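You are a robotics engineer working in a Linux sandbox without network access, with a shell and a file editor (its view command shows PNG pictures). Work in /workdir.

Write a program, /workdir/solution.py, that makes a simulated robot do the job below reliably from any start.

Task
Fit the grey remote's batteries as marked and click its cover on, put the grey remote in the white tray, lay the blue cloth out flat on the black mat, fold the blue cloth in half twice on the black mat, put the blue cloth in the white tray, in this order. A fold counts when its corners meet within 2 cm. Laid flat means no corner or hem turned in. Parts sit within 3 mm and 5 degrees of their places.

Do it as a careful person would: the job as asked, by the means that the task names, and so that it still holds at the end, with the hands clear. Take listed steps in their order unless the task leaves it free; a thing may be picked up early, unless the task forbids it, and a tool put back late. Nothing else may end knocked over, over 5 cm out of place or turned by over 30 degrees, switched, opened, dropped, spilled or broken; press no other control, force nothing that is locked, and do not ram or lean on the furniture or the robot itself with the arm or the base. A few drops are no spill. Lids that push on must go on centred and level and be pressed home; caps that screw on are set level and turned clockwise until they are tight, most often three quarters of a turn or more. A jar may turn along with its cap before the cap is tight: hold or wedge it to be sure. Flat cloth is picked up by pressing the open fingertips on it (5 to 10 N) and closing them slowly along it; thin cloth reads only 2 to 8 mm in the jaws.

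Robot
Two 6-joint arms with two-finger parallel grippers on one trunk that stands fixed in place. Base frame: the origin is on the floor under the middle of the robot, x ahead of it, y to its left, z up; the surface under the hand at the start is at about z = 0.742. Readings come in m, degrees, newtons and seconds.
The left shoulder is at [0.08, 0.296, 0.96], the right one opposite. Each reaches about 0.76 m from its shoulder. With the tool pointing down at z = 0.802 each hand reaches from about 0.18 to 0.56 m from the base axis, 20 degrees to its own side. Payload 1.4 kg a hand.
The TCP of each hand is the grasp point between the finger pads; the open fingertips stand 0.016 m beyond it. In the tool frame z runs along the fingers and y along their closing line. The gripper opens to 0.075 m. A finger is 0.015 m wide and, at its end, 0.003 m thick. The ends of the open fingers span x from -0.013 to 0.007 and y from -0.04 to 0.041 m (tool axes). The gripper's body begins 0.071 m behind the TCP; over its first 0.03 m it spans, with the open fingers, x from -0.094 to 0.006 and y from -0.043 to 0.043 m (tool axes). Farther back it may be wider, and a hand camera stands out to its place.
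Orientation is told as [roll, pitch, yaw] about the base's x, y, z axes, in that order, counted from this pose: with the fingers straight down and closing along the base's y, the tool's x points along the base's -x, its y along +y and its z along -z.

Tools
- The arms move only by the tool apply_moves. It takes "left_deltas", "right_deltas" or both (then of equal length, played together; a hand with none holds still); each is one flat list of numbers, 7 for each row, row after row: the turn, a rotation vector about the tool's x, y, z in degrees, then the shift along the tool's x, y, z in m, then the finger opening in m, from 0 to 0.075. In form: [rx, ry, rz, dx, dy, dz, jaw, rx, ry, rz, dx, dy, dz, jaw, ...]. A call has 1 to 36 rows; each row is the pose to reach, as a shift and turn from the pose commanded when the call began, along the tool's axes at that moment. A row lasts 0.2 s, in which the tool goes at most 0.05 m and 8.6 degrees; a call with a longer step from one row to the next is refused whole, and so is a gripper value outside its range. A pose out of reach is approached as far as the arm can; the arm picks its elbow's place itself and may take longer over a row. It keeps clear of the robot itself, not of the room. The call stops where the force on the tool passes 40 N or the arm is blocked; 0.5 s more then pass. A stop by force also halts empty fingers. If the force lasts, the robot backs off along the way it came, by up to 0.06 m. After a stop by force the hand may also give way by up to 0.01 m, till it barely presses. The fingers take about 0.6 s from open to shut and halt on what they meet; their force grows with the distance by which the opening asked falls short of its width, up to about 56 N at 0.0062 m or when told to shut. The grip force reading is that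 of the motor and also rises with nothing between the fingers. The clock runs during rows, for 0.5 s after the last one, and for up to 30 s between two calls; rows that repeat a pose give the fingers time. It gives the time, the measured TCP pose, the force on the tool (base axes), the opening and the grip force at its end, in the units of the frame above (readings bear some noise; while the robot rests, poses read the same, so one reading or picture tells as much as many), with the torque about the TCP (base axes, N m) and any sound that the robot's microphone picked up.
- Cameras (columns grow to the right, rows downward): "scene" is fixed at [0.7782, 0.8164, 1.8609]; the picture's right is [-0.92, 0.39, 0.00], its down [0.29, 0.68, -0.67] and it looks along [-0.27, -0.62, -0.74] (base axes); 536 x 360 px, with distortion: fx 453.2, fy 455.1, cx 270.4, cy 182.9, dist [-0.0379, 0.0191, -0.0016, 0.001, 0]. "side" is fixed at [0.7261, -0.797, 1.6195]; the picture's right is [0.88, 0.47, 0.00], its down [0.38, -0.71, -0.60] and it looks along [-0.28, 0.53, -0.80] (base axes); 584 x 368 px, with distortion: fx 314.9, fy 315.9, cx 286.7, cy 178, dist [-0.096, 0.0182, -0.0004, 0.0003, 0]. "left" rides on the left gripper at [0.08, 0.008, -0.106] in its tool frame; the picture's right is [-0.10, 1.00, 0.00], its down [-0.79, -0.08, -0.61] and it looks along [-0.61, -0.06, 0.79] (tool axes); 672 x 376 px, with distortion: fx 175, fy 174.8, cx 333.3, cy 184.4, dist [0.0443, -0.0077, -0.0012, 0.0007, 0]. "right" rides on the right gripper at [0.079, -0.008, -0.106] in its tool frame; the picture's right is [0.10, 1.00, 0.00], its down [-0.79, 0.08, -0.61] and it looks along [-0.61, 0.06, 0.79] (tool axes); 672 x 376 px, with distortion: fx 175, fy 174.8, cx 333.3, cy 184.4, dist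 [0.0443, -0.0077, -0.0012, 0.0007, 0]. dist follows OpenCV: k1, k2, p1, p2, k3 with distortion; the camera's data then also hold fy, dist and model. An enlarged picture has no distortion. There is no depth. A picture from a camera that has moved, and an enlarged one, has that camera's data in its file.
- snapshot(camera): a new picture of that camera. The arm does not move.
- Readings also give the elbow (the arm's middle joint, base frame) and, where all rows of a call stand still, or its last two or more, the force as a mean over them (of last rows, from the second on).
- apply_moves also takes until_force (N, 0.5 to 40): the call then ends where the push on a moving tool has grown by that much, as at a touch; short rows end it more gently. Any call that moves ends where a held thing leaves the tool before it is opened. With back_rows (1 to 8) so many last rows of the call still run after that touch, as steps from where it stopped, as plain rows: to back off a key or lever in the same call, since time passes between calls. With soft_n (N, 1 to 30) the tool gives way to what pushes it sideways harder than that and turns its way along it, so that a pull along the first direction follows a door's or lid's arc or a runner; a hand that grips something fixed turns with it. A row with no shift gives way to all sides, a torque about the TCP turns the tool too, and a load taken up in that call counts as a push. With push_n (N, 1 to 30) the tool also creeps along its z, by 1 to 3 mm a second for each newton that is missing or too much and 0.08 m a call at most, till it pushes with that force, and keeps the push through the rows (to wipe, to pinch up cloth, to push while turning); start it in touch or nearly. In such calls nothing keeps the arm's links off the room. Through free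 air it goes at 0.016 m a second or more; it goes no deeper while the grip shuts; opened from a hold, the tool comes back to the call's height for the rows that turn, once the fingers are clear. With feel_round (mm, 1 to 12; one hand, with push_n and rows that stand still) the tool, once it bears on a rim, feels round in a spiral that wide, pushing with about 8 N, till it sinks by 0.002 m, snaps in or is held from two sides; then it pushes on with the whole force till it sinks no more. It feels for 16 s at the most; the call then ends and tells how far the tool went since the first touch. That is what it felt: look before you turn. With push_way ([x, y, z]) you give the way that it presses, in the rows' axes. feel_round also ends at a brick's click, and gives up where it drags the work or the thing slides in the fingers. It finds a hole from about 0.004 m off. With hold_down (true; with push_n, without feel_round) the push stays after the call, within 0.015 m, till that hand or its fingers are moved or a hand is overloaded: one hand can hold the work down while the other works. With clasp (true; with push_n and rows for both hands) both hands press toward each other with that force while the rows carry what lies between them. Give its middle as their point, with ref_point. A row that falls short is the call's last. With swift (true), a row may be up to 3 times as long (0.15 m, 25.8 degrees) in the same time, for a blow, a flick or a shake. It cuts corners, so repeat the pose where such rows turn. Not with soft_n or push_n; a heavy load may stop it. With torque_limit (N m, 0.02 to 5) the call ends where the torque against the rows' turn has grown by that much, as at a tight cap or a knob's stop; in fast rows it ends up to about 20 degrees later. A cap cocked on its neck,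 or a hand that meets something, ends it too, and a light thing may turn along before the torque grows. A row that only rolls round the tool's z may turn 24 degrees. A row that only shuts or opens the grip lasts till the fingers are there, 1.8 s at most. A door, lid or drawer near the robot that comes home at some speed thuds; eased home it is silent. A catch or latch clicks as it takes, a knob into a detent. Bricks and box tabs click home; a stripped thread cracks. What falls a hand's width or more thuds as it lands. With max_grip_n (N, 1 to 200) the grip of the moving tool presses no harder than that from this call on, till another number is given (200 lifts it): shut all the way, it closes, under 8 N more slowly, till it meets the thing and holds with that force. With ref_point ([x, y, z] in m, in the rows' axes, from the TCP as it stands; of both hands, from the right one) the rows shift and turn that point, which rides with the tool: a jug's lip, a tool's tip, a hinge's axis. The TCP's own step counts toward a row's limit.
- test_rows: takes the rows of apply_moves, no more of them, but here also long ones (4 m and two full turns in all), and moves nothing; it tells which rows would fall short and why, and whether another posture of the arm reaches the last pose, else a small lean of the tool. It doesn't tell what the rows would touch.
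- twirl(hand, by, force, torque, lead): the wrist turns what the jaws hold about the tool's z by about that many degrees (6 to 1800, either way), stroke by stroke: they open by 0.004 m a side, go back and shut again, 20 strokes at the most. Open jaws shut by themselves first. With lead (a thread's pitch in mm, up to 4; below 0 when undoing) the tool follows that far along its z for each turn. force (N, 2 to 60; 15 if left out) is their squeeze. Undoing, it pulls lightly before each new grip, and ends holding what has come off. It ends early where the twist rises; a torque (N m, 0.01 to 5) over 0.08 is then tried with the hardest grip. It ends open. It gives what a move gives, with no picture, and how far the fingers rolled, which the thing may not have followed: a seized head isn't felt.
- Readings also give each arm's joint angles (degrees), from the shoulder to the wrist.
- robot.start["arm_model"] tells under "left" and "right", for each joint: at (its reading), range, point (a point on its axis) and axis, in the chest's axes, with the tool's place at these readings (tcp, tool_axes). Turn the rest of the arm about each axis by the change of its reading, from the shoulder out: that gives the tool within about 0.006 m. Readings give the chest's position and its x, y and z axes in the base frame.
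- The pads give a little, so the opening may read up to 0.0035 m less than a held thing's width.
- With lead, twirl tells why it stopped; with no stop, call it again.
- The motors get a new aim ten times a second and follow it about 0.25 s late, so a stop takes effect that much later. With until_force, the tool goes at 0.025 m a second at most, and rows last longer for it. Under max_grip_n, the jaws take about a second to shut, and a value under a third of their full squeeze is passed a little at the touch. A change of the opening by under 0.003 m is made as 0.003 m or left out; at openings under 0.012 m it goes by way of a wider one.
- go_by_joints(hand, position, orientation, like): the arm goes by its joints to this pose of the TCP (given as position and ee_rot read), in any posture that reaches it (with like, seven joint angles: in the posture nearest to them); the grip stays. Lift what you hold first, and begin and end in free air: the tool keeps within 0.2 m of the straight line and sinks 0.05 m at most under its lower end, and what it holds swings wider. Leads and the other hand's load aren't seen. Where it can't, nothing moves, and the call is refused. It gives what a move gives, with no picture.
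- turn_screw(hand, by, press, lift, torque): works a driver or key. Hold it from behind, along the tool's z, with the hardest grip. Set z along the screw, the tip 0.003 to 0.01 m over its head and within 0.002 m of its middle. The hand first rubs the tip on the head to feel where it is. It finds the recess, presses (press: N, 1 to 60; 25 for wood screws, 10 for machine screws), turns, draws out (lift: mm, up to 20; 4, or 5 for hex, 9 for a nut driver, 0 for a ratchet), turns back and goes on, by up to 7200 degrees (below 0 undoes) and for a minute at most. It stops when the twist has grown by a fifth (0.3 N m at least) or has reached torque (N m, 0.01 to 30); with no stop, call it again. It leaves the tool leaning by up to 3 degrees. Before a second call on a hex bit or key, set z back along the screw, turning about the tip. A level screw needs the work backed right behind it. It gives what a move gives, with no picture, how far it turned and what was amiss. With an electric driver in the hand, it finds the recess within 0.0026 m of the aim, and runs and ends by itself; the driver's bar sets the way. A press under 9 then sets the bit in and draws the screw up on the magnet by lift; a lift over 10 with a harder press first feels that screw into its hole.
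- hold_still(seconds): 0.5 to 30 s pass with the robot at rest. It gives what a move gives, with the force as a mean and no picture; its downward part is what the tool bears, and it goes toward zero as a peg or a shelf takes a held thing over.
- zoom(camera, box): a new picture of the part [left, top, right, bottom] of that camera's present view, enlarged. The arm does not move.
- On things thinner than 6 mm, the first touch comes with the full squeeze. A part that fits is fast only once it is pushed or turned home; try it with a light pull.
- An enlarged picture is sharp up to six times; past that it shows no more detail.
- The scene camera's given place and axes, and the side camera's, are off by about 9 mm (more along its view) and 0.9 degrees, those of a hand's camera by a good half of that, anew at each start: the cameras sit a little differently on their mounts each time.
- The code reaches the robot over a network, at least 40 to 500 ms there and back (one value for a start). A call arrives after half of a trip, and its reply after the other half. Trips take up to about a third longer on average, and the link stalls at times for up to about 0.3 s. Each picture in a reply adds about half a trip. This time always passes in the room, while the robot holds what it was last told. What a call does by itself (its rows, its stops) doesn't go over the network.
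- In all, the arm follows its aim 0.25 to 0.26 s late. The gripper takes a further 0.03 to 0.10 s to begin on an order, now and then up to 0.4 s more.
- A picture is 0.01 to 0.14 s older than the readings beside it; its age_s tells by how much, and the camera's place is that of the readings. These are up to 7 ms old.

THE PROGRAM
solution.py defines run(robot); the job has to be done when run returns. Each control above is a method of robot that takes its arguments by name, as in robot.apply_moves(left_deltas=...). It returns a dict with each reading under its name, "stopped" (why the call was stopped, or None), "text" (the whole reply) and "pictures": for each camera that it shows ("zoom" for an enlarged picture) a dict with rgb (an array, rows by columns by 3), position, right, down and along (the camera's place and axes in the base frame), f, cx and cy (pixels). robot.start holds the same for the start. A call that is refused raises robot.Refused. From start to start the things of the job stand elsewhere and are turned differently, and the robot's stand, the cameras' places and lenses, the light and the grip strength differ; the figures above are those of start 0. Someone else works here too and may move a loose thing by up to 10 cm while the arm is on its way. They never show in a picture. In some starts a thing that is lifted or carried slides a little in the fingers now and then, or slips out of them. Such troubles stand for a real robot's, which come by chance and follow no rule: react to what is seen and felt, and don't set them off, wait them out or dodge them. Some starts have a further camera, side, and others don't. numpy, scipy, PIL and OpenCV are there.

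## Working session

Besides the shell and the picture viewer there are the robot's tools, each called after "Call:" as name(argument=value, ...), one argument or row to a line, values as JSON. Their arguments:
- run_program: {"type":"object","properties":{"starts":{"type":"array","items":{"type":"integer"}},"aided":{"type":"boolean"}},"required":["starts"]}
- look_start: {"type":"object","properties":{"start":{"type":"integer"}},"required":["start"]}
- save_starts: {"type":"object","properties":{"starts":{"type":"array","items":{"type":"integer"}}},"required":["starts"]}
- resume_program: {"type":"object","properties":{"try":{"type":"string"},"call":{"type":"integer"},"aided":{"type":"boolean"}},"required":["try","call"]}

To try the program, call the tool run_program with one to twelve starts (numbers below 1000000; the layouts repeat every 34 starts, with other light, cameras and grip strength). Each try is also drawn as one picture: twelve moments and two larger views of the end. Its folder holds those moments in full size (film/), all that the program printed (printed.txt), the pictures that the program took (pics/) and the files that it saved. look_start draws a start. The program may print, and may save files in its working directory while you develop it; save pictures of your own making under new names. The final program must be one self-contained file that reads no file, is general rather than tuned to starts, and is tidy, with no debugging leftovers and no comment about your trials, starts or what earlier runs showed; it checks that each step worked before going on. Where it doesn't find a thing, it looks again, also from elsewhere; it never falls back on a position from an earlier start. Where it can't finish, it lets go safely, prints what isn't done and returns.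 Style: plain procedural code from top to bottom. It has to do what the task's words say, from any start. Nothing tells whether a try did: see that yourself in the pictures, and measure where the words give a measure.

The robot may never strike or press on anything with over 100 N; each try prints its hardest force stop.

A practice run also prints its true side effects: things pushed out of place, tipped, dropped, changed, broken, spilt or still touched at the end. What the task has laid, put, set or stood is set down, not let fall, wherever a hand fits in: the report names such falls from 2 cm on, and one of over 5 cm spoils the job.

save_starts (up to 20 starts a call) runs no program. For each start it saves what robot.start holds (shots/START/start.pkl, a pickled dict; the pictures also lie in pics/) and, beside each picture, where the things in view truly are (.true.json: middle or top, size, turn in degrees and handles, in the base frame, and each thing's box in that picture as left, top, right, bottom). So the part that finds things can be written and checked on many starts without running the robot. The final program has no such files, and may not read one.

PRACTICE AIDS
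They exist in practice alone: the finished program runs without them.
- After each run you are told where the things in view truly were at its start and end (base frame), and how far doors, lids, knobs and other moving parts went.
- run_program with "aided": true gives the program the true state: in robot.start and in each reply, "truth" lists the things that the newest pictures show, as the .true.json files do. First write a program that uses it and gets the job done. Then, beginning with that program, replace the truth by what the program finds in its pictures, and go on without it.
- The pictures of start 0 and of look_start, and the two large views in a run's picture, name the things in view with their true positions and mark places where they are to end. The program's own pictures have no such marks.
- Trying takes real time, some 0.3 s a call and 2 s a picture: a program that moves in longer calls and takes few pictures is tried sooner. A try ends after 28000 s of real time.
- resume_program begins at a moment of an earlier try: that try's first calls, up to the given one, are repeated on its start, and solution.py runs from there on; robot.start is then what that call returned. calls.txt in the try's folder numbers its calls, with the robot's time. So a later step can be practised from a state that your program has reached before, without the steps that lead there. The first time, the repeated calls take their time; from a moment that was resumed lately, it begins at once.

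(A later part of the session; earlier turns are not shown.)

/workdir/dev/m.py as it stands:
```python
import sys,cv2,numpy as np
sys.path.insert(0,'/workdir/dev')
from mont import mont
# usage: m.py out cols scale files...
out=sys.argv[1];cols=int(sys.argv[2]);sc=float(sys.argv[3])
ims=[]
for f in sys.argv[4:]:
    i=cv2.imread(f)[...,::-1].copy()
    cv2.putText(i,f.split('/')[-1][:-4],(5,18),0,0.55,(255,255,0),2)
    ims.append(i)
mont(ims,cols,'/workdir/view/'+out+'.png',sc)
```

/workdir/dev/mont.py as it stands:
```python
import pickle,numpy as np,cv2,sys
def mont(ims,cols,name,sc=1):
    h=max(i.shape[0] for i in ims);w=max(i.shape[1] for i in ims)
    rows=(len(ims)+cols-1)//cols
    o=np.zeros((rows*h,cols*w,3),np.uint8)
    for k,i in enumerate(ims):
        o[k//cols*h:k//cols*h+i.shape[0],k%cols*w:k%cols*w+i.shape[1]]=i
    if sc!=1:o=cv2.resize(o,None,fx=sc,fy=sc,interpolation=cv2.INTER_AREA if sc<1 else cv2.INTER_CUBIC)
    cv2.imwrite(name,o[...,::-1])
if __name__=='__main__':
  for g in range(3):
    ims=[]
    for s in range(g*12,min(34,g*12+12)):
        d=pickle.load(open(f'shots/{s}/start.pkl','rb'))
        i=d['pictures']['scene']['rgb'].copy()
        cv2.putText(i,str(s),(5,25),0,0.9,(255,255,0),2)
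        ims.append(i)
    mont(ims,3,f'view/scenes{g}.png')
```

```bash
cd /workdir; cat src/60_see.py; cat src/75_spread.py
```

```text
# ---------------------------------------------------------------- seeing the cloth

CLOTH = 0.31  # the length of its sides
BLUE = 0.075  # from this share of blue on, a pixel shows the cloth


def square(middle, half):
    return at_height(middle, MAT_Z) + box_corners((-half, half), (-half, half), [0])


def blue_maps(views, grid):
    return np.array([sample(shades(view, 0.6).blue, project(view, grid)) for view in views])


def footprint(views):
    """The largest patch of the table that every camera which sees it shows as blue; None if there is none."""
    grid = np.dstack([TABLE, np.full(TABLE.shape[:2], MAT_Z + 0.002)])
    maps = blue_maps(views, grid)
    blue = ~(maps < BLUE).any(0) & (maps > BLUE).any(0) & S.table
    count, labels, stats, _ = cv2.connectedComponentsWithStats(blue.astype(np.uint8))
    if count < 2 or stats[1:, 4].max() * CELL ** 2 < 0.04 * CLOTH ** 2:
        return None
    mask = labels == 1 + stats[1:, 4].argmax()
    contour = max(cv2.findContours(mask.astype(np.uint8), cv2.RETR_EXTERNAL, cv2.CHAIN_APPROX_NONE)[0], key=len)[::-1, 0]
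    rim = grid[contour[:, 1], contour[:, 0]]
    rim = (np.roll(rim, 1, 0) + 2 * rim + np.roll(rim, -1, 0)) / 4
    length = np.r_[0, np.cumsum(np.linalg.norm(np.roll(rim, -1, 0) - rim, axis=1))]
    rim = np.column_stack([np.interp(np.arange(0, length[-1], CELL), length[:-1], rim[:, k], period=length[-1]) for k in range(3)])
    depth = cv2.distanceTransform(mask.astype(np.uint8), cv2.DIST_L2, 3)
    return SimpleNamespace(points=grid[mask], core=grid[depth > 0.6 * depth.max()], middle=grid[mask].mean(0), rim=rim,
                           corners=corners_of(rim), area=mask.sum() * CELL ** 2 / CLOTH ** 2)


def corners_of(rim):
    """The places where an outline juts out, counter-clockwise: their tip, inward way, angle and bluntness."""
    ahead, behind = unit(np.roll(rim, -10, 0) - rim), unit(np.roll(rim, 10, 0) - rim)
    bend = 180 - np.degrees(np.arctan2(np.cross(ahead, behind)[:, 2], (ahead * behind).sum(1))) % 360
    bend += np.linspace(0, 1e-6, len(bend))
    corners = []
    for k in np.flatnonzero(bend > 25):
        if bend[k] == np.take(bend, range(k - 10, k + 11), mode="wrap").max():
            near, far = (np.take(rim, [k + n, k - n], 0, mode="wrap") for n in (4, 18))
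            sides = unit(far - near)
            along = np.linalg.lstsq(np.column_stack([sides[0], -sides[1]]), near[1] - near[0], rcond=None)[0]
            corners.append(SimpleNamespace(tip=rim[k], inward=unit((far - rim[k]).sum(0)), blunt=np.linalg.norm(near[0] + along[0] * sides[0] - rim[k]),
                                           angle=np.degrees(np.arccos(np.clip(sides[0] @ sides[1], -1, 1)))))
    return corners


def stand_back():
    """Lift both hands to where their cameras overlook the mat."""
    paths, apart_way = {}, unit(at_height(place(aim("left")) - place(aim("right")), 0))
    for hand in HANDS:
        resync(hand)
        clear = reaching(hand, shift(0.03 * SIDE[hand] * (apart_way + Y) + max(0.86 - fingertips(hand)[2], 0) * Z) @ aim(hand))
        point = at_height(place(S.mat) + [-0.17, 0.21 * SIDE[hand], 0], 1.03)
        point = np.clip(point, [0.28, -0.38, 0], [0.34, 0.3, 2])
        overlook = leaning(hand, point, 0.7 * heading(place(S.mat) - point), 12 * unit(at_height(place(S.mat) - point, 0)))
        paths[hand] = swing(hand, *[clear] * reachable(hand, clear, 1), overlook)
    if not follow(paths, {hand: OPEN for hand in HANDS}, pause=2):
        raise Failed("an arm was stopped on its way")


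def survey():
    """The cloth's footprint, if it lies on the mat or close to it."""
    stand_back()
    views = [look_closely(name, square(place(S.mat), 0.25)) for name in S.lens]
    cloth = footprint(views)
    draw_survey(cloth, views)
    return cloth if cloth and np.abs(carry(inv(S.mat), cloth.middle)[:2]).max() < 0.2 else None


def find_heap():
    """Find the cloth anywhere on the table, looking from more and more places."""
    for hand in HANDS:
        for pose in [None] + vantage_poses(hand):
            if pose is not None:
                park(OTHER[hand])
                travel(hand, pose, pause=2)
            views = [look(name) for name in S.lens]
            cloth = footprint(views)
            draw_survey(cloth, views)
            if cloth and cloth.area > 0.1:
                return cloth
    raise Failed("the blue cloth was not found")


def blue_near(hand, guess, reach):
    """The points within reach of `guess` where the hand's camera shows the cloth."""
    steps = np.arange(-reach, reach, 0.001)
    grid = at_height(guess, MAT_Z + 0.002) + box_corners(steps, steps, [0])
    grid = grid[np.linalg.norm((grid - guess)[:, :2], axis=1) < reach]
    view = look_closely(hand, square(guess, reach)); LAST[:] = [view]
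    return grid[blue_maps([view], grid)[0] > 0.11]


def tip_of(points, guess, inward):
    """The point near `guess` that juts out farthest against the way `inward`."""
    if len(points) < 50:
        raise Failed("the cloth is not where it was")
    return points[np.argsort(points @ inward + 0.1 * np.linalg.norm(points - guess, axis=1))[:5]].mean(0)


def edge_near(view, guess, inward):
    """Where the cloth begins on the line through `guess` along `inward`."""
    steps = np.arange(-0.03, 0.03, 0.0005)
    lanes = np.linspace(-0.016, 0.016, 9)[:, None] * np.cross(Z, inward)
    blue = blue_maps([view], at_height(guess, MAT_Z + 0.003) + steps[:, None, None] * inward + lanes)[0]
    begins = (blue[1:] > 0.11) & (blue[:-1] <= 0.11)
    if begins.any(0).sum() < 3:
        raise Failed("the cloth has moved")
    return guess + np.median(steps[begins.argmax(0)][begins.any(0)]) * inward


def four_corners(cloth):
    """The corners of the rectangle about the cloth, counter-clockwise from the near left one, and its own tips nearest to them."""
    box = np.insert(cv2.boxPoints(cv2.minAreaRect(cloth.rim[:, :2].astype(np.float32))), 2, cloth.middle[2], 1)
    angles = [(heading(point - cloth.middle) - 90) % 360 for point in box]
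    box = box[np.argsort(angles)]
    return box, np.array([cloth.rim[np.linalg.norm(cloth.rim - point, axis=1).argmin()] for point in box])


def is_rectangle(cloth, long, short, slack):
    """Whether the cloth lies on the mat as a rectangle with about these sides."""
    box, tips = four_corners(cloth)
    sides = np.linalg.norm(tips - np.roll(tips, 1, 0), axis=1)
    sides = np.roll(sides, int(sides[1] + sides[3] > sides[0] + sides[2]))
    fill = cloth.area * CLOTH ** 2 / cv2.contourArea(tips[:, :2].astype(np.float32))
    DBG('  rect', np.round(sides * 1000), 'fill %.2f' % fill, 'box', np.round(np.linalg.norm(box - tips, axis=1) * 1000))
    return on_mat(cloth.rim).all() and np.abs(sides - [long, short] * 2).max() < slack and abs(fill - 1) < slack / short + 0.02


def flaws(cloth):
    """The corners that an outspread cloth's hems point to, how far it falls short of each, and how far the hems stray from straight."""
    box, hems, stray = four_corners(cloth)[0], [], []
    for start, end in zip(box, np.roll(box, -1, 0)):
        inward = np.cross(Z, unit(end - start))
        along, depth = (cloth.rim - start) @ (end - start) / np.linalg.norm(end - start) ** 2, (cloth.rim - start) @ inward
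        hem = (np.abs(along - 0.5) < 0.38) & (depth < 0.06)
        slope, offset = np.polyfit(along[hem], depth[hem], 1)
        hems.append((start + offset * inward, end - start + slope * inward))
        stray.append(np.abs(depth - offset - slope * along)[hem].max())
    corners = np.array([a + u * np.linalg.lstsq(np.column_stack([u, -v]), b - a, rcond=None)[0][0]
                        for (a, u), (b, v) in zip(np.roll(hems, 1, 0), hems)])
    short = [((corner - cloth.rim) @ unit(corner - corners.mean(0))).min() for corner in corners]
    return corners, np.array(short), max(stray)


def is_folded(cloth, times):
    """Whether the cloth lies on the mat, flat or folded in half once or twice. The longer it takes, the more curl may pass as flat."""
    if cloth is None or abs(cloth.area * 2 ** times - 1) > (0.25 if times else 0.12):
        return False
    if times:
        return is_rectangle(cloth, CLOTH / times, CLOTH / 2, 0.03)
    corners, short, stray = flaws(cloth)
    sides = np.linalg.norm(corners - np.roll(corners, 1, 0), axis=1); DBG('  flaws', np.round(short * 1000), round(stray * 1000), 'sides', np.round(sides * 1000), 'slack', round(S.slack * 1000))
    return is_rectangle(cloth, CLOTH, CLOTH, 0.016 + S.slack) and max(*short, stray - 0.005, (0.97 - cloth.area) * 0.3) < S.slack


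def top_tip(view, corner, ways):
    """The tip of the uppermost layer about a corner: the innermost point from which fine lines run along both `ways`."""
    cell, length = 0.0004, 55
    steps = np.arange(-0.03, 0.075, cell)
    grid = at_height(corner, MAT_Z + 0.005) + steps[:, None, None] * ways[0] + steps[:, None] * ways[1]
    pixels = project(view, grid)
    light = np.log(sample(shades_of(view).light, pixels))
    on_cloth = cv2.dilate((sample(shades_of(view).blue, pixels) > 0.11).astype(np.uint8), np.ones((5, 5)))
    arms = []
    for image, where in ((light, on_cloth), (light.T, on_cloth.T)):
        slope = np.nan_to_num(np.gradient(cv2.GaussianBlur(image, (0, 0), sigmaX=2.5, sigmaY=0.8), axis=0))
        fine = np.abs(slope - cv2.GaussianBlur(slope, (0, 0), sigmaX=0.1, sigmaY=3))
        noise = np.median(fine[where > 0])
        lines = cv2.dilate(np.clip(fine / noise / 4 - 0.6, 0, 1) * where, np.ones((3, 1)))
        kernels = [cv2.line(np.zeros((2 * length + 1,) * 2, np.float32), (length, length), (2 * length, length + k), 1 / length) for k in range(-18, 19, 2)]
        arms.append(np.max([cv2.filter2D(lines, -1, kernel, borderType=cv2.BORDER_CONSTANT) for kernel in kernels], axis=0))
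    score = np.minimum(arms[0], arms[1].T)
    peaks = (score == cv2.dilate(score, np.ones((15, 15)))) & (score > 0.6)
    best = np.unravel_index(np.argmax(np.where(peaks, score + 12 * (steps[:, None] + steps), -9)), score.shape); LAST[:] = [light, lines.T, score, best]
    return grid[best] - 0.0015 * (ways[0] + ways[1]) if peaks.any() else None


# ---------------------------------------------------------------- spreading the cloth

def work_middle():
    """Where the cloth is laid: on the mat, a little toward where both arms reach best."""
    return at_height(place(S.mat) + np.clip([0.48, -0.06, 0] - place(S.mat), [-0.035, -0.03, 0], [0.045, 0.03, 0]), MAT_Z)


def near_edge():
    return work_middle() - CLOTH / 2 * X


def trail(hand, length):
    """Hang the cloth up from one hand, and lay this length of it across the mat, toward that hand's side."""
    side, height = SIDE[hand], max(length + 0.08, 0.34)
    start = np.array([min(work_middle()[0], 0.48), np.clip(S.mat[1, 3] + 0.015 - side * length / 2, -0.27, 0.25), 0])
    end = start + side * length * Y
    start_leading(0.06)
    lead(station(np.clip(S.station[:3], [0.42, -1, 0], [0.6, 1, 2]), height - 0.08, S.station[3]),
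         station(start, height, -90 * side), step=0.035, pause=2); scene(start + 0.95 * Z, 0.3)
    lead(station(start, length + 0.05, -90 * side), station(end - side * 0.06 * Y, 0.08, -90 * side),
         station(end, 0.014, -90 * side, 0, 30), step=0.022)
    let_go()


def fetch_heap():
    """Grab the cloth in its midst wherever it lies, and bring it onto the mat."""
    cloth = find_heap()
    for _ in range(3):
        hand = "left" if cloth.middle[1] > -0.02 else "right"
        park(OTHER[hand])
        points = cloth.core[np.argsort(np.linalg.norm(cloth.core - SHOULDER[hand], axis=1))]
        poses = (pinch_pose(hand, point, heading(point - SHOULDER[hand])) for point in points[len(points) // 3::-25])
        pose = first((pose for pose in poses if pose is not None), "the cloth is out of reach")
        rise(hand, 0.88)
        travel(hand, above(hand, pose, tips_of(pose), 0.13), 0.05, pause=1)
        before, cloth = cloth, footprint([look(name) for name in (*S.fixed, hand)])
        if cloth is None:
            break
        if np.linalg.norm(cloth.middle - before.middle) < 0.025:
            if nip(hand, pose, 0.05) is None:
                break
            S.holds.append(hand)
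            return trail(hand, 0.17)
    raise Failed("the cloth could not be grabbed")


def doubt(corner):
    """How unlike one of the cloth's own corners, lying free, a corner of its outline is."""
    tray = np.abs(carry(inv(S.place["tray"]), corner.tip)[:2]) - THINGS["tray"].half
    return max(corner.angle - 100, 0) / 25 + max(corner.blunt - 0.005, 0) / 0.008 + S.dice.normal(0, 0.15) + 99 * (tray.max() < 0.025)


def scoops(hand, cloth, corner, yaws):
    """The scoops at a corner that the hand can do, with their poses and how far each is from the first yaw and from upright."""
    for yaw in yaws:
        scoop = scoop_at(corner, yaw)
        pose = scoop_pose(hand, cloth.points, scoop)
        if pose is not None:
            yield scoop, pose, abs(yaw - yaws[0]) / 90 + (1 + pose[2, 2]) * 2


def draw_out(cloth):
    """Hang the cloth up by its sharpest corner and lay it down again, so that its folds fall open."""
    options = [(doubt(corner) - 8 * np.linalg.norm(corner.tip - cloth.middle) + strain / 2, hand, scoop)
               for corner in cloth.corners for hand in HANDS
               for scoop, _, strain in scoops(hand, cloth, corner, heading(corner.tip - SHOULDER[hand]) + np.array([0, 30, -30, 60, -60, 90, -90]))
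               if way(scoop.yaw - 90 * SIDE[hand]) @ corner.inward > 0.5]
    if not options:
        return fetch_heap()
    _, hand, scoop = min(options, key=lambda option: option[0]); DBG('draw out', hand, [c.tip is scoop.tip for c in cloth.corners].index(True), round(scoop.yaw), round(_, 2))
    park(OTHER[hand])
    take(hand, cloth, scoop)
    trail(hand, 0.34)


def make_room(hand, pose, scoop, other_pose, other_scoop):
    """Where a hand that has pinched can wait, so that the other one gets at its corner, and the trouble of it; or None."""
    away = unit(at_height(tips_of(pose) - tips_of(other_pose), 0))
    short = max(0.24 - np.linalg.norm(tips_of(pose) - tips_of(other_pose)), 0)
    others = other_pose, above(OTHER[hand], other_pose, other_scoop.tip)
    for lean, drawn in ((0, 0), (30, 0), (30, short)):
        wait = leaning(hand, tips_of(pose) + drawn * away + (0.012 + lean / 2500) * Z, scoop.yaw, -lean * away)
        if reachable(hand, wait) and all(arms_apart({hand: wait, OTHER[hand]: other}) > 0.045 for other in others):
            return lean / 150 + 4 * drawn + 9 * max(0.28 - tips_of(wait)[0], 0), hand, wait
    return None


def best_pair(cloth, stale):
    """A plan for taking the two corners that most likely end a hem, and its cost."""
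    doubts = [doubt(corner) + 1.2 * any(np.linalg.norm((corner.tip - point)[:2]) < 0.06 for point in stale) for corner in cloth.corners]
    pairs = []
    for (left, a), (right, b) in permutations(zip(cloth.corners, doubts), 2):
        length, facing = np.linalg.norm(left.tip - right.tip), wrap(heading(left.tip - right.tip) - 90)
        beyond = ((cloth.points - left.tip) @ way(facing) > 0).mean()
        if 0.12 < length < 0.36 and abs(facing) < 110:
            pairs.append((a + b + min(max(0.29 - length, 0) / 0.07, 1) + max(length - 0.32, 0) / 0.02 + 3 * min(beyond, 1 - beyond)
                          + abs(facing) / 200 + (0.5 * (beyond > 0.5) if cloth.area > 0.8 else 0.3 * (beyond < 0.5)), left, right, facing))
    best = SimpleNamespace(cost=4, scoops=None)
    for cost, left, right, facing in sorted(pairs, key=lambda pair: pair[0]):
        carried = station(np.maximum((left.tip + right.tip) / 2, [0.33, -1, 0]), 0.09, facing, max(np.linalg.norm(left.tip - right.tip) - 0.04, 0.2))
        if cost > best.cost or not arms_apart(hold_poses(carried, HANDS)) > 0.035:
            continue
        ways = [list(scoops(hand, cloth, corner, facing - SIDE[hand] * np.array([90, 70, 110, 45, 20, 0, -25])))
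                for hand, corner in zip(HANDS, (left, right))]
        for (a, pose_a, strain_a), (b, pose_b, strain_b) in sorted(product(*ways), key=lambda both: both[0][2] + both[1][2]):
            total = cost + (strain_a + strain_b) / 2
            if total > best.cost:
                break
            for trouble, hand, wait in filter(None, (make_room("left", pose_a, a, pose_b, b), make_room("right", pose_b, b, pose_a, a))):
                if total + trouble < best.cost:
                    best = SimpleNamespace(cost=total + trouble, scoops={"left": a, "right": b}, first=hand, wait=wait)
    return best if best.scoops else None


def hang_up(point):
    """Lift the cloth that both hands hold clear of the mat, and return the span at which it is taut."""
    start_leading(0.09, 0.33)
    lead(station(point, LENGTH + 0.05, 0, S.station[4]))
    return stretch()


def lay_down(span, toward):
    """Lay the hanging cloth out, with the hands going toward the robot (1) or away from it (-1). Returns where they let go."""
    end = work_middle() - toward * (CLOTH / 2 - 0.018) * X
    lead(station(end + toward * 0.345 * X, LENGTH + 0.05, 0, span), pause=1)
    lead(*(station(end + toward * along * X, height, 0, span, roll * (toward > 0)) for along, height, roll in
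           ((0.345, LENGTH + 0.013, 0), (0.3, 0.25, 0), (0.2, 0.24, 0), (0.12, 0.18, 0), (0.04, 0.06, 0), (0, 0.008, 0))), step=0.018, pause=1)
    points, S.laid_toward = [fingertips(hand) for hand in HANDS], toward
    let_go(toward)
    return points


def lay_out(cloth, pair):
    """Hang the cloth up from both hands and lay it down, on that side of them on which it lay."""
    left, right = (pair.scoops[hand].tip for hand in HANDS)
    toward = 1 if np.cross(right - left, cloth.middle - left)[2] > 0 else -1
    park(OTHER[pair.first])
    take(pair.first, cloth, pair.scoops[pair.first])
    check_holds(follow({pair.first: swing(pair.first, pair.wait, step=0.015)}))
    try:
        take(OTHER[pair.first], cloth, pair.scoops[OTHER[pair.first]], 0.045)
    except Failed as trouble:
        if cloth.area > 0.7:
            raise
        print(f"{trouble}; drawing the cloth out with one hand"); DBG('MISHAP', trouble)
        rise(OTHER[pair.first], 0.9)
        park(OTHER[pair.first])
        trail(pair.first, 0.34)
        return []
    span = hang_up(work_middle()); DBG('   toward', toward)
    return lay_down(span, toward)


def smooth(corner, middle):
    """Stroke a curled corner outward with one hand, while the other one holds the cloth down."""
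    out = unit(at_height(corner - middle, 0))
    hand = "left" if out[1] > 0 else "right"
    start = stroking(hand, corner - 0.06 * out, out)
    end = leaning(hand, tips_of(start) + 0.055 * out, heading(-start[:3, 0]))
    pins = (corner - back * out for back in np.arange(0.13, 0.34, 0.02))
    point = next((point for point in pins if arms_apart({hand: start, OTHER[hand]: slanted(OTHER[hand], point, 0)}) > 0.05), None)
    if point is None or not (reachable(hand, start) and reachable(hand, end) and reachable(OTHER[hand], slanted(OTHER[hand], point, 0), clear=0.015)):
        return DBG('  cannot smooth', corner)
    park(OTHER[hand])
    rise(hand, MAT_Z + 0.07)
    travel(hand, reaching(hand, shift(0, 0, 0.07) @ start), 0)
    pin(OTHER[hand], point)
    stroke(hand, start, end)
    unpin(OTHER[hand]); tc('smoothed')


def spread_further(cloth):
    """One move toward a flat cloth. Where two hands have gained nothing for a while, it is drawn out anew by one."""
    memo, outspread = S.spreading, cloth and cloth.area > 0.88
    if outspread:
        corners, short, stray = flaws(cloth)
        S.slack = min(S.slack + 0.001, 0.016)
        curl = np.maximum(short - 0.008, 0).sum()
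        if stray < 0.03 and 0 < curl < memo.curl - 0.004:
            memo.curl = curl
            for corner in corners[short > 0.008]:
                smooth(corner, cloth.middle)
            return
    memo.curl = 1
    memo.stalls, memo.area = (0, cloth.area) if cloth and cloth.area > memo.area + 0.04 else (memo.stalls + 1, memo.area)
    patience = 8 if memo.area > 0.9 else 4 if memo.area > 0.8 else 2
    pair = cloth and memo.stalls < patience and best_pair(cloth, [] if outspread and memo.stalls % 3 < 2 else memo.stale)
    if pair:
        DBG('pair', round(pair.cost, 2), pair.first, [([c.tip is s.tip for c in cloth.corners].index(True), round(s.yaw)) for s in pair.scoops.values()], 'stalls', memo.stalls)
        memo.stale = lay_out(cloth, pair)
        return
    forget_spreading()
    if cloth:
        draw_out(cloth)
    else:
        fetch_heap()


def forget_spreading():
    S.spreading = SimpleNamespace(stale=[], area=0, stalls=0, curl=1)
```

View /workdir/view/a.png

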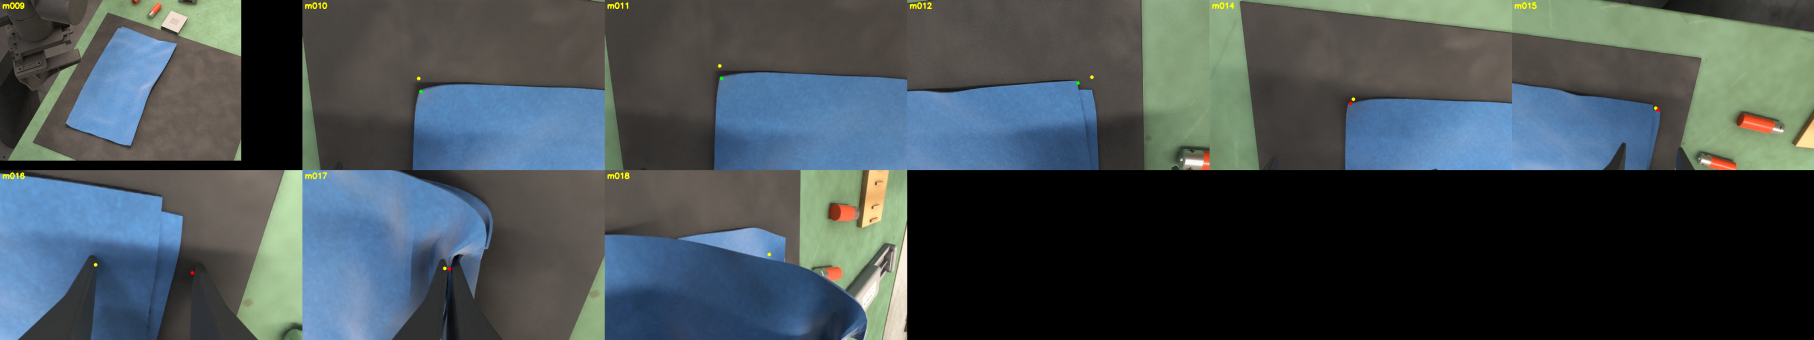

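```bash
cd /workdir; cat runs/120_start71/log.txt | cut -c1-260; ls runs/120_start71; cat dev/dbg.py
```

```text
[  364|   7] SURVEY 1 area 0.99 [(0, 94, 3), (1, 162, 0), (2, 75, 5), (3, 93, 4), (4, 98, 3)]
[  364|   8] now [[625, 94, 1], [346, 114, 1], [315, -194, 10], [626, -202, 7]] open 0.95 top 16 d [280, 296, 310, 311, 422, 423]
[  364|   8] STATE f0 call 8
[  364|   8]   flaws [ 4. 10.  7.  0.] 7 sides [289. 317. 319. 306.] slack 20
[  364|   8]   rect [302. 290. 305. 304.] fill 1.06 box [14.  7. 11. 12.]
[  368|  11]   lacking 15 -1
[  378|  27]    >> 19 left tool
[  380|  34]    >> 21 left tool
[  389|  53]   nip left 0.04 gap 0.0022 in 0 up -2 [np.float64(0.0), np.float64(0.0), np.float64(0.0), np.float64(0.0), np.float64(0.0), np.float64(0.0)]
[  392|  62]   lacking 0 -1
[  400|  83]    >> 38 left tool
[  403|  92]    >> 41 left tool
[  411| 117]   nip right 0.04 gap 0.0022 in 0 up -2 [np.float64(0.0), np.float64(0.0), np.float64(0.0), np.float64(0.0), np.float64(0.0), np.float64(0.0)]
[  411| 118] taken [[623, 98, 1], [363, 118, 1], [332, -198, 6], [611, -209, 7]] open 0.89 top 32 d [261, 279, 307, 318, 411, 415]
[  416| 136] hung [[296, 99, 35], [292, 91, 34], [294, -217, 34], [311, -207, 35]] open 0.11 top 188 d [9, 20, 299, 306, 308, 316]
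[  422| 155] placed [[331, 102, 1], [325, 93, 1], [328, -220, 13], [332, -213, 1]] open 0.48 top 26 d [11, 14, 306, 313, 315, 322]
[  426| 164] off [[330, 101, 1], [324, 93, 1], [327, -219, 13], [332, -213, 1]] open 0.5 top 16 d [10, 14, 306, 312, 314, 320]
[  430| 171] SURVEY 8 area 0.51 [(0, 90, 2), (1, 92, 3), (2, 96, 5), (3, 99, 4)]
[  430| 172]   rect [306. 146. 309. 147.] fill 1.09 box [13. 11.  7. 13.]
[  434| 177]    top [7. 3.] true [[3, 1, 13], [8, 7, 1]]
[  434| 177]   miss right [7. 3.] [4. 1.]
[  447| 196]   slid right [-4. -0.] rest [-4. -1.]
[  450| 205] slid [[330, 101, 1], [324, 93, 1], [327, -220, 12], [332, -213, 1]] open 0.5 top 16 d [10, 14, 306, 313, 314, 321]
[  456| 211]    top [7. 2.] true [[3, 0, 12], [8, 7, 1]]
[  456| 211]   miss right [7. 2.] [ 4. -2.]
[  461| 216]    top [3. 9.] true [[6, 1, 1], [0, 9, 1]]
[  461| 216]   miss left [3. 9.] [-0.  4.]
[  465| 222] SURVEY 13 area 0.51 [(0, 90, 2), (1, 90, 3), (2, 98, 4), (3, 98, 4)]
[  465| 223] now [[330, 101, 1], [324, 93, 1], [327, -220, 12], [332, -213, 1]] open 0.5 top 16 d [10, 14, 306, 313, 314, 321]
[  465| 223] STATE f1 call 89
[  465| 223]   rect [307. 147. 311. 147.] fill 1.09 box [13. 11.  7. 11.]
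[  487| 264]    >> 105 left tool
[  495| 286]   nip right 0.04 gap 0.0019 in 3 up -1 [np.float64(-0.4), np.float64(-0.1), np.float64(0.4), np.float64(-6.2), np.float64(5.7), np.float64(4.6)]
[  495| 287] taken [[340, 82, 19], [344, 80, 23], [311, -199, 12], [332, -213, 1]] open 0.48 top 26 d [6, 28, 281, 283, 294, 296]
[  495| 287]   hem 0.034 left [329.  98. 744.] right [ 331. -217.  744.] end [ 358. -173.  744.]
[  499| 300]   behind [0.   0.75 0.96] [0. 1. 1.]
[  499| 301] lifted [[335, 95, 9], [342, -6, 118], [311, -199, 12], [332, -213, 1]] open 0.45 top 118 d [28, 149, 223, 238, 295, 308]
[  506| 318] back [[333, 97, 1], [326, 90, 12], [309, -196, 12], [332, -213, 1]] open 0.5 top 18 d [15, 31, 287, 294, 303, 310]
[  506| 318] Traceback (most recent call last):
  File "solution.py", line 2613, in run
    try: f(robot)
         ~^^^^^^^
  File "solution.py", line 2707, in run
    f(cloth)
    ~^^^^^^^
  File "solution.py", line 2439, in fold_again
    raise Failed("a layer stayed behind")
<run_path>.Failed: a layer stayed behind

calls.txt
f0.pkl
f1.pkl
film
film.png
h010.tc
h010.view
h011.tc
h011.view
h012.tc
h012.view
log.txt
m002.png
m003.png
m004.png
m005.png
m006.png
m007.png
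m009.png
m010.png
m011.png
m012.png
m014.png
m015.png
m016.png
m017.png
m018.png
pics
printed.txt
s001.png
s001.sv
s008.png
s008.sv
s013.png
s013.sv
solution.py
x.png
x.view
# ---- development helpers
import pickle, time, os, sys, traceback
np.set_printoptions(precision=4,suppress=True,linewidth=170)
T0=time.time()
def DBG(*a):
    with open('log.txt','a') as f: print('[%5.0f|%4.0f]'%(S.reading['t'],time.time()-T0),*a,file=f)
def save_state(name):
    pickle.dump({k:v for k,v in S.__dict__.items() if k not in('robot',)},open(name+'.pkl','wb'))
    DBG('STATE',name,'call',S.robot.calls)
class Spy:
    def __init__(s,robot,calls=0): s.r=robot;s.calls=calls;s.start=robot.start;s.Refused=robot.Refused;s.last=robot.start;s.truth={}; s.keep(robot.start)
    def keep(s,r):
        for n in {t['name'] for t in r.get('truth',[])}: s.truth[n]=[t for t in r['truth'] if t['name']==n]
    def __getattr__(s,n):
        def f(**k):
            s.calls+=1;r=getattr(s.r,n)(**k);s.last=r;s.keep(r)
            if n not in('snapshot','zoom','test_rows'):
                ex=[l for l in r['text'].split('\n') if not l.startswith(('t:','left_','right_','chest','left joints','right joints','stops so far'))]
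                tag=' '.join(ex)
                for a,b in(('would meet the other arm','MEET'),('held thing left','left tool'),('was blocked','blocked')):
                    if a in tag and 'leant' not in tag: tag=b
                if ex and tag!=s.__dict__.get('tag'): DBG('   >>',s.calls,tag)
                if tag=='blocked' or 'passed its limit' in tag: DBG('   STOP',' '.join(ex)[:200],[(r[h+'_position'],r[h+'_contact_force'],r[h+'_ft_torque'],r[h+'_joint angles'],np.round(S.goal[h])) for h in HANDS])
                s.tag=tag
            return r
        return f
def load_state(robot,path,calls):
    S.__dict__.update(pickle.load(open(path,'rb')));S.robot=Spy(robot,calls)
def truth(name): return S.robot.truth.get(name)
def show(h,tag=''):
    a,n=aim(h),now(h);r=S.reading
    DBG(tag,h,'p',place(n),'err',np.round((place(n)-place(a))*1000,1),np.round(twist_of(n@inv(a)),1),'F',r[h+'_contact_force'],'gap',gap(h),r[h+'_finger_force'],'q',np.round(S.motor[h]))
def keep(view,name):
    pickle.dump(view,open(name+'.view','wb'));cv2.imwrite(name+'.png',view.rgb[...,::-1]);return view
def guard(f):
    def run(robot):
        try: f(robot)
        except Exception: DBG(traceback.format_exc())
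    return run
def W(p):
    m=truth('black mat')[0]['top']; return carry(S.mat@turn(2,wrap(-yaw_of(S.mat),90)+yaw_of(S.mat))@shift(-np.array(m)),p)
def tcorners(): return W(np.array(truth('blue cloth')[0]['own_corners']))
def tcloth(tag=''):
    c=truth('blue cloth')[0];DBG(tag,'cloth',np.round(tcorners(),3).tolist(),'open',c['lies_open'],'top',c['top_z'])
def shot(name,cam,centre,half=0.22):
    v=look_closely(cam,np.array(centre)+box_corners(*[(-half*.7,half*.7)]*3));return keep(v,name)
def overlay(view,things,name=None):
    im=view.rgb[...,::-1].copy()
    for pose,pieces in things:
        for piece in pieces:
            for p in silhouette(view,pose,piece,4)[1]:
                if np.isfinite(p).all(): cv2.circle(im,tuple(np.round(p).astype(int).tolist()),0,(0,255,255),-1)
    if name: cv2.imwrite(name+'.png',im)
    return im
NK=[0]
def keep_fit(view,things):
    NK[0]+=1;overlay(view,[(p,THINGS[n].pieces) for p,n in things],'f%02d'%NK[0])
    pickle.dump((SimpleNamespace(**{k:v for k,v in view.__dict__.items() if k!='shades'}),things),open('f%02d.view'%NK[0],'wb'))
def tparts():
    look('scene');r=truth('grey remote')[0];R=shift(r['centre'])@turn(2,r['yaw']+180)@shift(0,0,-.011)
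    DBG('TRUE',[(n[:3],np.round(carry(inv(R),t['centre'])*1000).tolist(),round(wrap(t['yaw']-r['yaw']+180)),t['tilt']) for n in('red battery','battery cover') for t in truth(n) or []])
def save_state(name):
    pickle.dump({k:v for k,v in S.__dict__.items() if k not in('robot','views')},open(name+'.pkl','wb'))
    DBG('STATE',name,'call',S.robot.calls)
def rec(tag,goal):
    h=S.load.hand;DBG('  ',tag,np.round(place(inv(S.place['remote']@shift(place(goal)))@now(h)@S.load.held)*1000,1),S.reading[h+'_contact_force'])
def tparts():
    if not S.robot.truth: return
    look('scene');r=truth('grey remote')[0];R=shift(r['centre'])@turn(2,r['yaw']+180)@shift(0,0,-.011)
    DBG('TRUE',[(n[:3],np.round(carry(inv(R),t['centre'])*1000).tolist(),round(wrap(t['yaw']-r['yaw']+180)),t['tilt']) for n in('red battery','battery cover') for t in truth(n) or []])
NP=[0]
def pic(im,kind):
    NP[0]+=1;cv2.imwrite('%s%03d.png'%(kind,NP[0]),im);return NP[0]
def mark(view,points):
    im=view.rgb[...,::-1].copy()
    for p,c in zip(points,((0,255,255),(0,0,255),(0,255,0),(255,0,255))):
        if p is not None and np.isfinite(project(view,np.array([p]))).all(): cv2.circle(im,tuple(np.round(project(view,np.array([p]))[0]).astype(int).tolist()),4,c,-1)
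    pic(im,'m')
PEEK=[True]
def peek(hand):
    if PEEK[0]: mark(look_closely(hand,carry(now(hand),box_corners((-0.035,0.035),(-0.04,0.04),(TIP,)))),carry(now(hand),box_corners((0,),(-gap(hand)/2,gap(hand)/2),(TIP,))))
def draw_survey(cloth,views):
    m=place(S.mat) if cloth is None or np.abs(cloth.middle-place(S.mat))[:2].max()<.2 else cloth.middle
    c=.0014;st=np.arange(.27,-.27,-c);g=np.stack(np.broadcast_arrays(m[0]+st[:,None],m[1]+st[None],MAT_Z+.002),-1)
    tops=[np.stack([sample(v.rgb[...,k].astype(np.float32),project(v,g)) for k in(2,1,0)],-1) for v in views]
    im=np.nan_to_num(tops[[v.name for v in views].index('scene')]).astype(np.uint8)
    px=lambda p:(int(round((m[1]+.27-p[1])/c)),int(round((m[0]+.27-p[0])/c)))
    t=truth('blue cloth')
    if t:
        for p in tcorners(): cv2.circle(im,px(p),5,(0,0,255),1)
    if cloth:
        for p in cloth.rim[::2]: cv2.circle(im,px(p),0,(255,255,255),-1)
        for k,v in enumerate(cloth.corners): cv2.circle(im,px(v.tip),2,(0,255,255),-1);cv2.putText(im,str(k),px(v.tip-.02*v.inward+[-.005,.005,0]),0,.45,(0,255,255),1)
        cv2.putText(im,'%.2f'%cloth.area+(' (%.2f)'%t[0]['lies_open'] if t else ''),(5,im.shape[0]-8),0,.6,(255,255,255),1)
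    n=pic(im,'s');pickle.dump((cloth,tcorners() if t else None,t,S.mat,[SimpleNamespace(**{k:v for k,v in w.__dict__.items() if k!='shades'}) for w in views]),open('s%03d.sv'%n,'wb'))
    if cloth: DBG('SURVEY',n,'area %.2f'%cloth.area,[(k,round(v.angle),round(v.blunt*1000)) for k,v in enumerate(cloth.corners)])
def tc(tag):
    if not S.robot.truth: return
    look('scene');p=tcorners();c=truth('blue cloth')[0]
    DBG(tag,np.round(p*1000-[0,0,742]).astype(int).tolist(),'open',c['lies_open'],'top',round(c['top_z']*1000-742),'d',sorted(round(np.linalg.norm(p[i]-p[j])*1000) for i in range(4) for j in range(i)))
def old_state(robot,path,calls):
    load_state(robot,path,calls);S.tint={n:np.ones(3,np.float32) for n in S.lens};S.heard=[];S.holds=[]
    for n in S.lens: learn_tint(look(n))
    S.table=within(S.mat,.3,.5)
LAST=[]
def scene(c,h=.16):
    if PEEK[0]: pic(shot('x','scene',c,h).rgb[...,::-1],'m')
def start_number(): return int(os.getcwd().split('start')[-1])
def bench(robot,run='086'):
    S.__dict__.update(pickle.load(open('/workdir/runs/%s_start%d/stowed.pkl'%(run,start_number()),'rb')));S.robot=Spy(robot,0)
    S.link={};note(robot.start);S.wary=0;S.grazed=False;S.fallen=set();S.unsure=set(HANDS);S.holds=[];S.dice=np.random.default_rng(0);S.slack=.02
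    S.jaw={h:min(gap(h),OPEN) for h in HANDS};S.goal={h:S.link[h].copy() for h in HANDS};S.command={h:S.motor[h].copy() for h in HANDS}
    forget_spreading()
def keep_top(view,corner,ways,tip):
    t=None
    if S.robot.truth:
        look('scene');t=tcorners()
        DBG('   top',None if tip is None else np.round(np.dot(ways,tip-corner)*1000),'true',[np.round(np.r_[np.dot(ways,p-corner),p[2]-MAT_Z]*1000).astype(int).tolist() for p in t if np.linalg.norm(p-corner)<.08])
    mark(view,[corner+.003*Z,None,tip]);n='h%03d'%NP[0]
    pickle.dump(SimpleNamespace(**{k:v for k,v in view.__dict__.items() if k!='shades'}),open(n+'.view','wb'));pickle.dump((t,corner,ways),open(n+'.tc','wb'))
```

```bash
cd /workdir; python3 dev/m.py a 2 1.0 runs/120_start71/m016.png runs/120_start71/m017.png; ls runs/119_start71/*.png | head -40; cat runs/119_start71/log.txt | cut -c1-220 | head -40
```

```text
runs/119_start71/film.png
runs/119_start71/m002.png
runs/119_start71/m003.png
runs/119_start71/m004.png
runs/119_start71/m005.png
runs/119_start71/m006.png
runs/119_start71/m007.png
runs/119_start71/m008.png
runs/119_start71/m009.png
runs/119_start71/m010.png
runs/119_start71/m011.png
runs/119_start71/m012.png
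runs/119_start71/m013.png
runs/119_start71/m014.png
runs/119_start71/m016.png
runs/119_start71/s001.png
runs/119_start71/s015.png
runs/119_start71/x.png
[  419|   7] SURVEY 1 area 0.53 [(0, 94, 3), (1, 87, 4), (2, 92, 4), (3, 91, 2)]
[  419|   8] now [[324, 23, 1], [327, 9, 5], [642, 25, 1], [633, 22, 11]] open 0.52 top 16 d [14, 15, 306, 309, 315, 318]
[  430|  25]   slid right [  0. -14.] rest [-2. -0.]
[  433|  33] slid [[330, 21, 1], [327, 9, 5], [642, 25, 1], [628, 19, 12]] open 0.5 top 16 d [13, 19, 298, 301, 312, 315]
[  443|  42] edge [ 0. -0.  0.]
[  453|  73]    >> 31 left tool
[  462| 100]   nip left 0.04 gap 0.0019 in -1 up -1 [np.float64(-0.7), np.float64(-0.9), np.float64(-0.4), np.float64(-3.4), np.float64(-0.7), np.float64(-0.2)]
[  462| 101] scooped [[336, 23, 1], [335, 13, 3], [630, 28, 1], [614, 23, 11]] open 0.48 top 26 d [10, 20, 278, 279, 294, 295]
[  465| 111] rolled [[336, 23, 1], [336, 13, 3], [625, 29, 1], [608, 24, 13]] open 0.48 top 38 d [10, 21, 272, 272, 289, 289]
[  472| 135] apart 0.05056939505068418
[  480| 163]    >> 54 left tool
[  491| 194]   nip right 0.04 gap 0.0019 in 0 up -3 [np.float64(0.0), np.float64(0.0), np.float64(0.0), np.float64(0.0), np.float64(0.0), np.float64(0.0)]
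[  491| 195] nipped [[341, 10, 3], [338, 5, 4], [626, 24, 1], [607, 18, 12]] open 0.45 top 38 d [6, 23, 266, 269, 285, 289]
[  494| 207] hung [[457, 29, 51], [454, 25, 48], [521, 13, 35], [525, 25, 73]] open 0.12 top 189 d [6, 40, 68, 69, 72, 75]
[  494| 209] span 0.11227393151377556
[  503| 234] placed [[514, 28, 1], [521, 19, 2], [553, 12, 1], [528, 18, 11]] open 0.27 top 36 d [11, 11, 20, 28, 33, 42]
[  509| 249] off [[514, 28, 1], [521, 19, 2], [553, 12, 1], [528, 17, 11]] open 0.28 top 27 d [11, 12, 20, 27, 33, 42]
[  515| 257] SURVEY 15 area 0.27 [(0, 106, 3), (1, 108, 3), (2, 158, 5), (3, 89, 2), (4, 99, 4)]
[  515| 259] now [[514, 28, 1], [521, 19, 2], [553, 12, 1], [528, 17, 11]] open 0.28 top 27 d [11, 12, 20, 27, 33, 42]
[  515| 260] STATE f2 call 84
```

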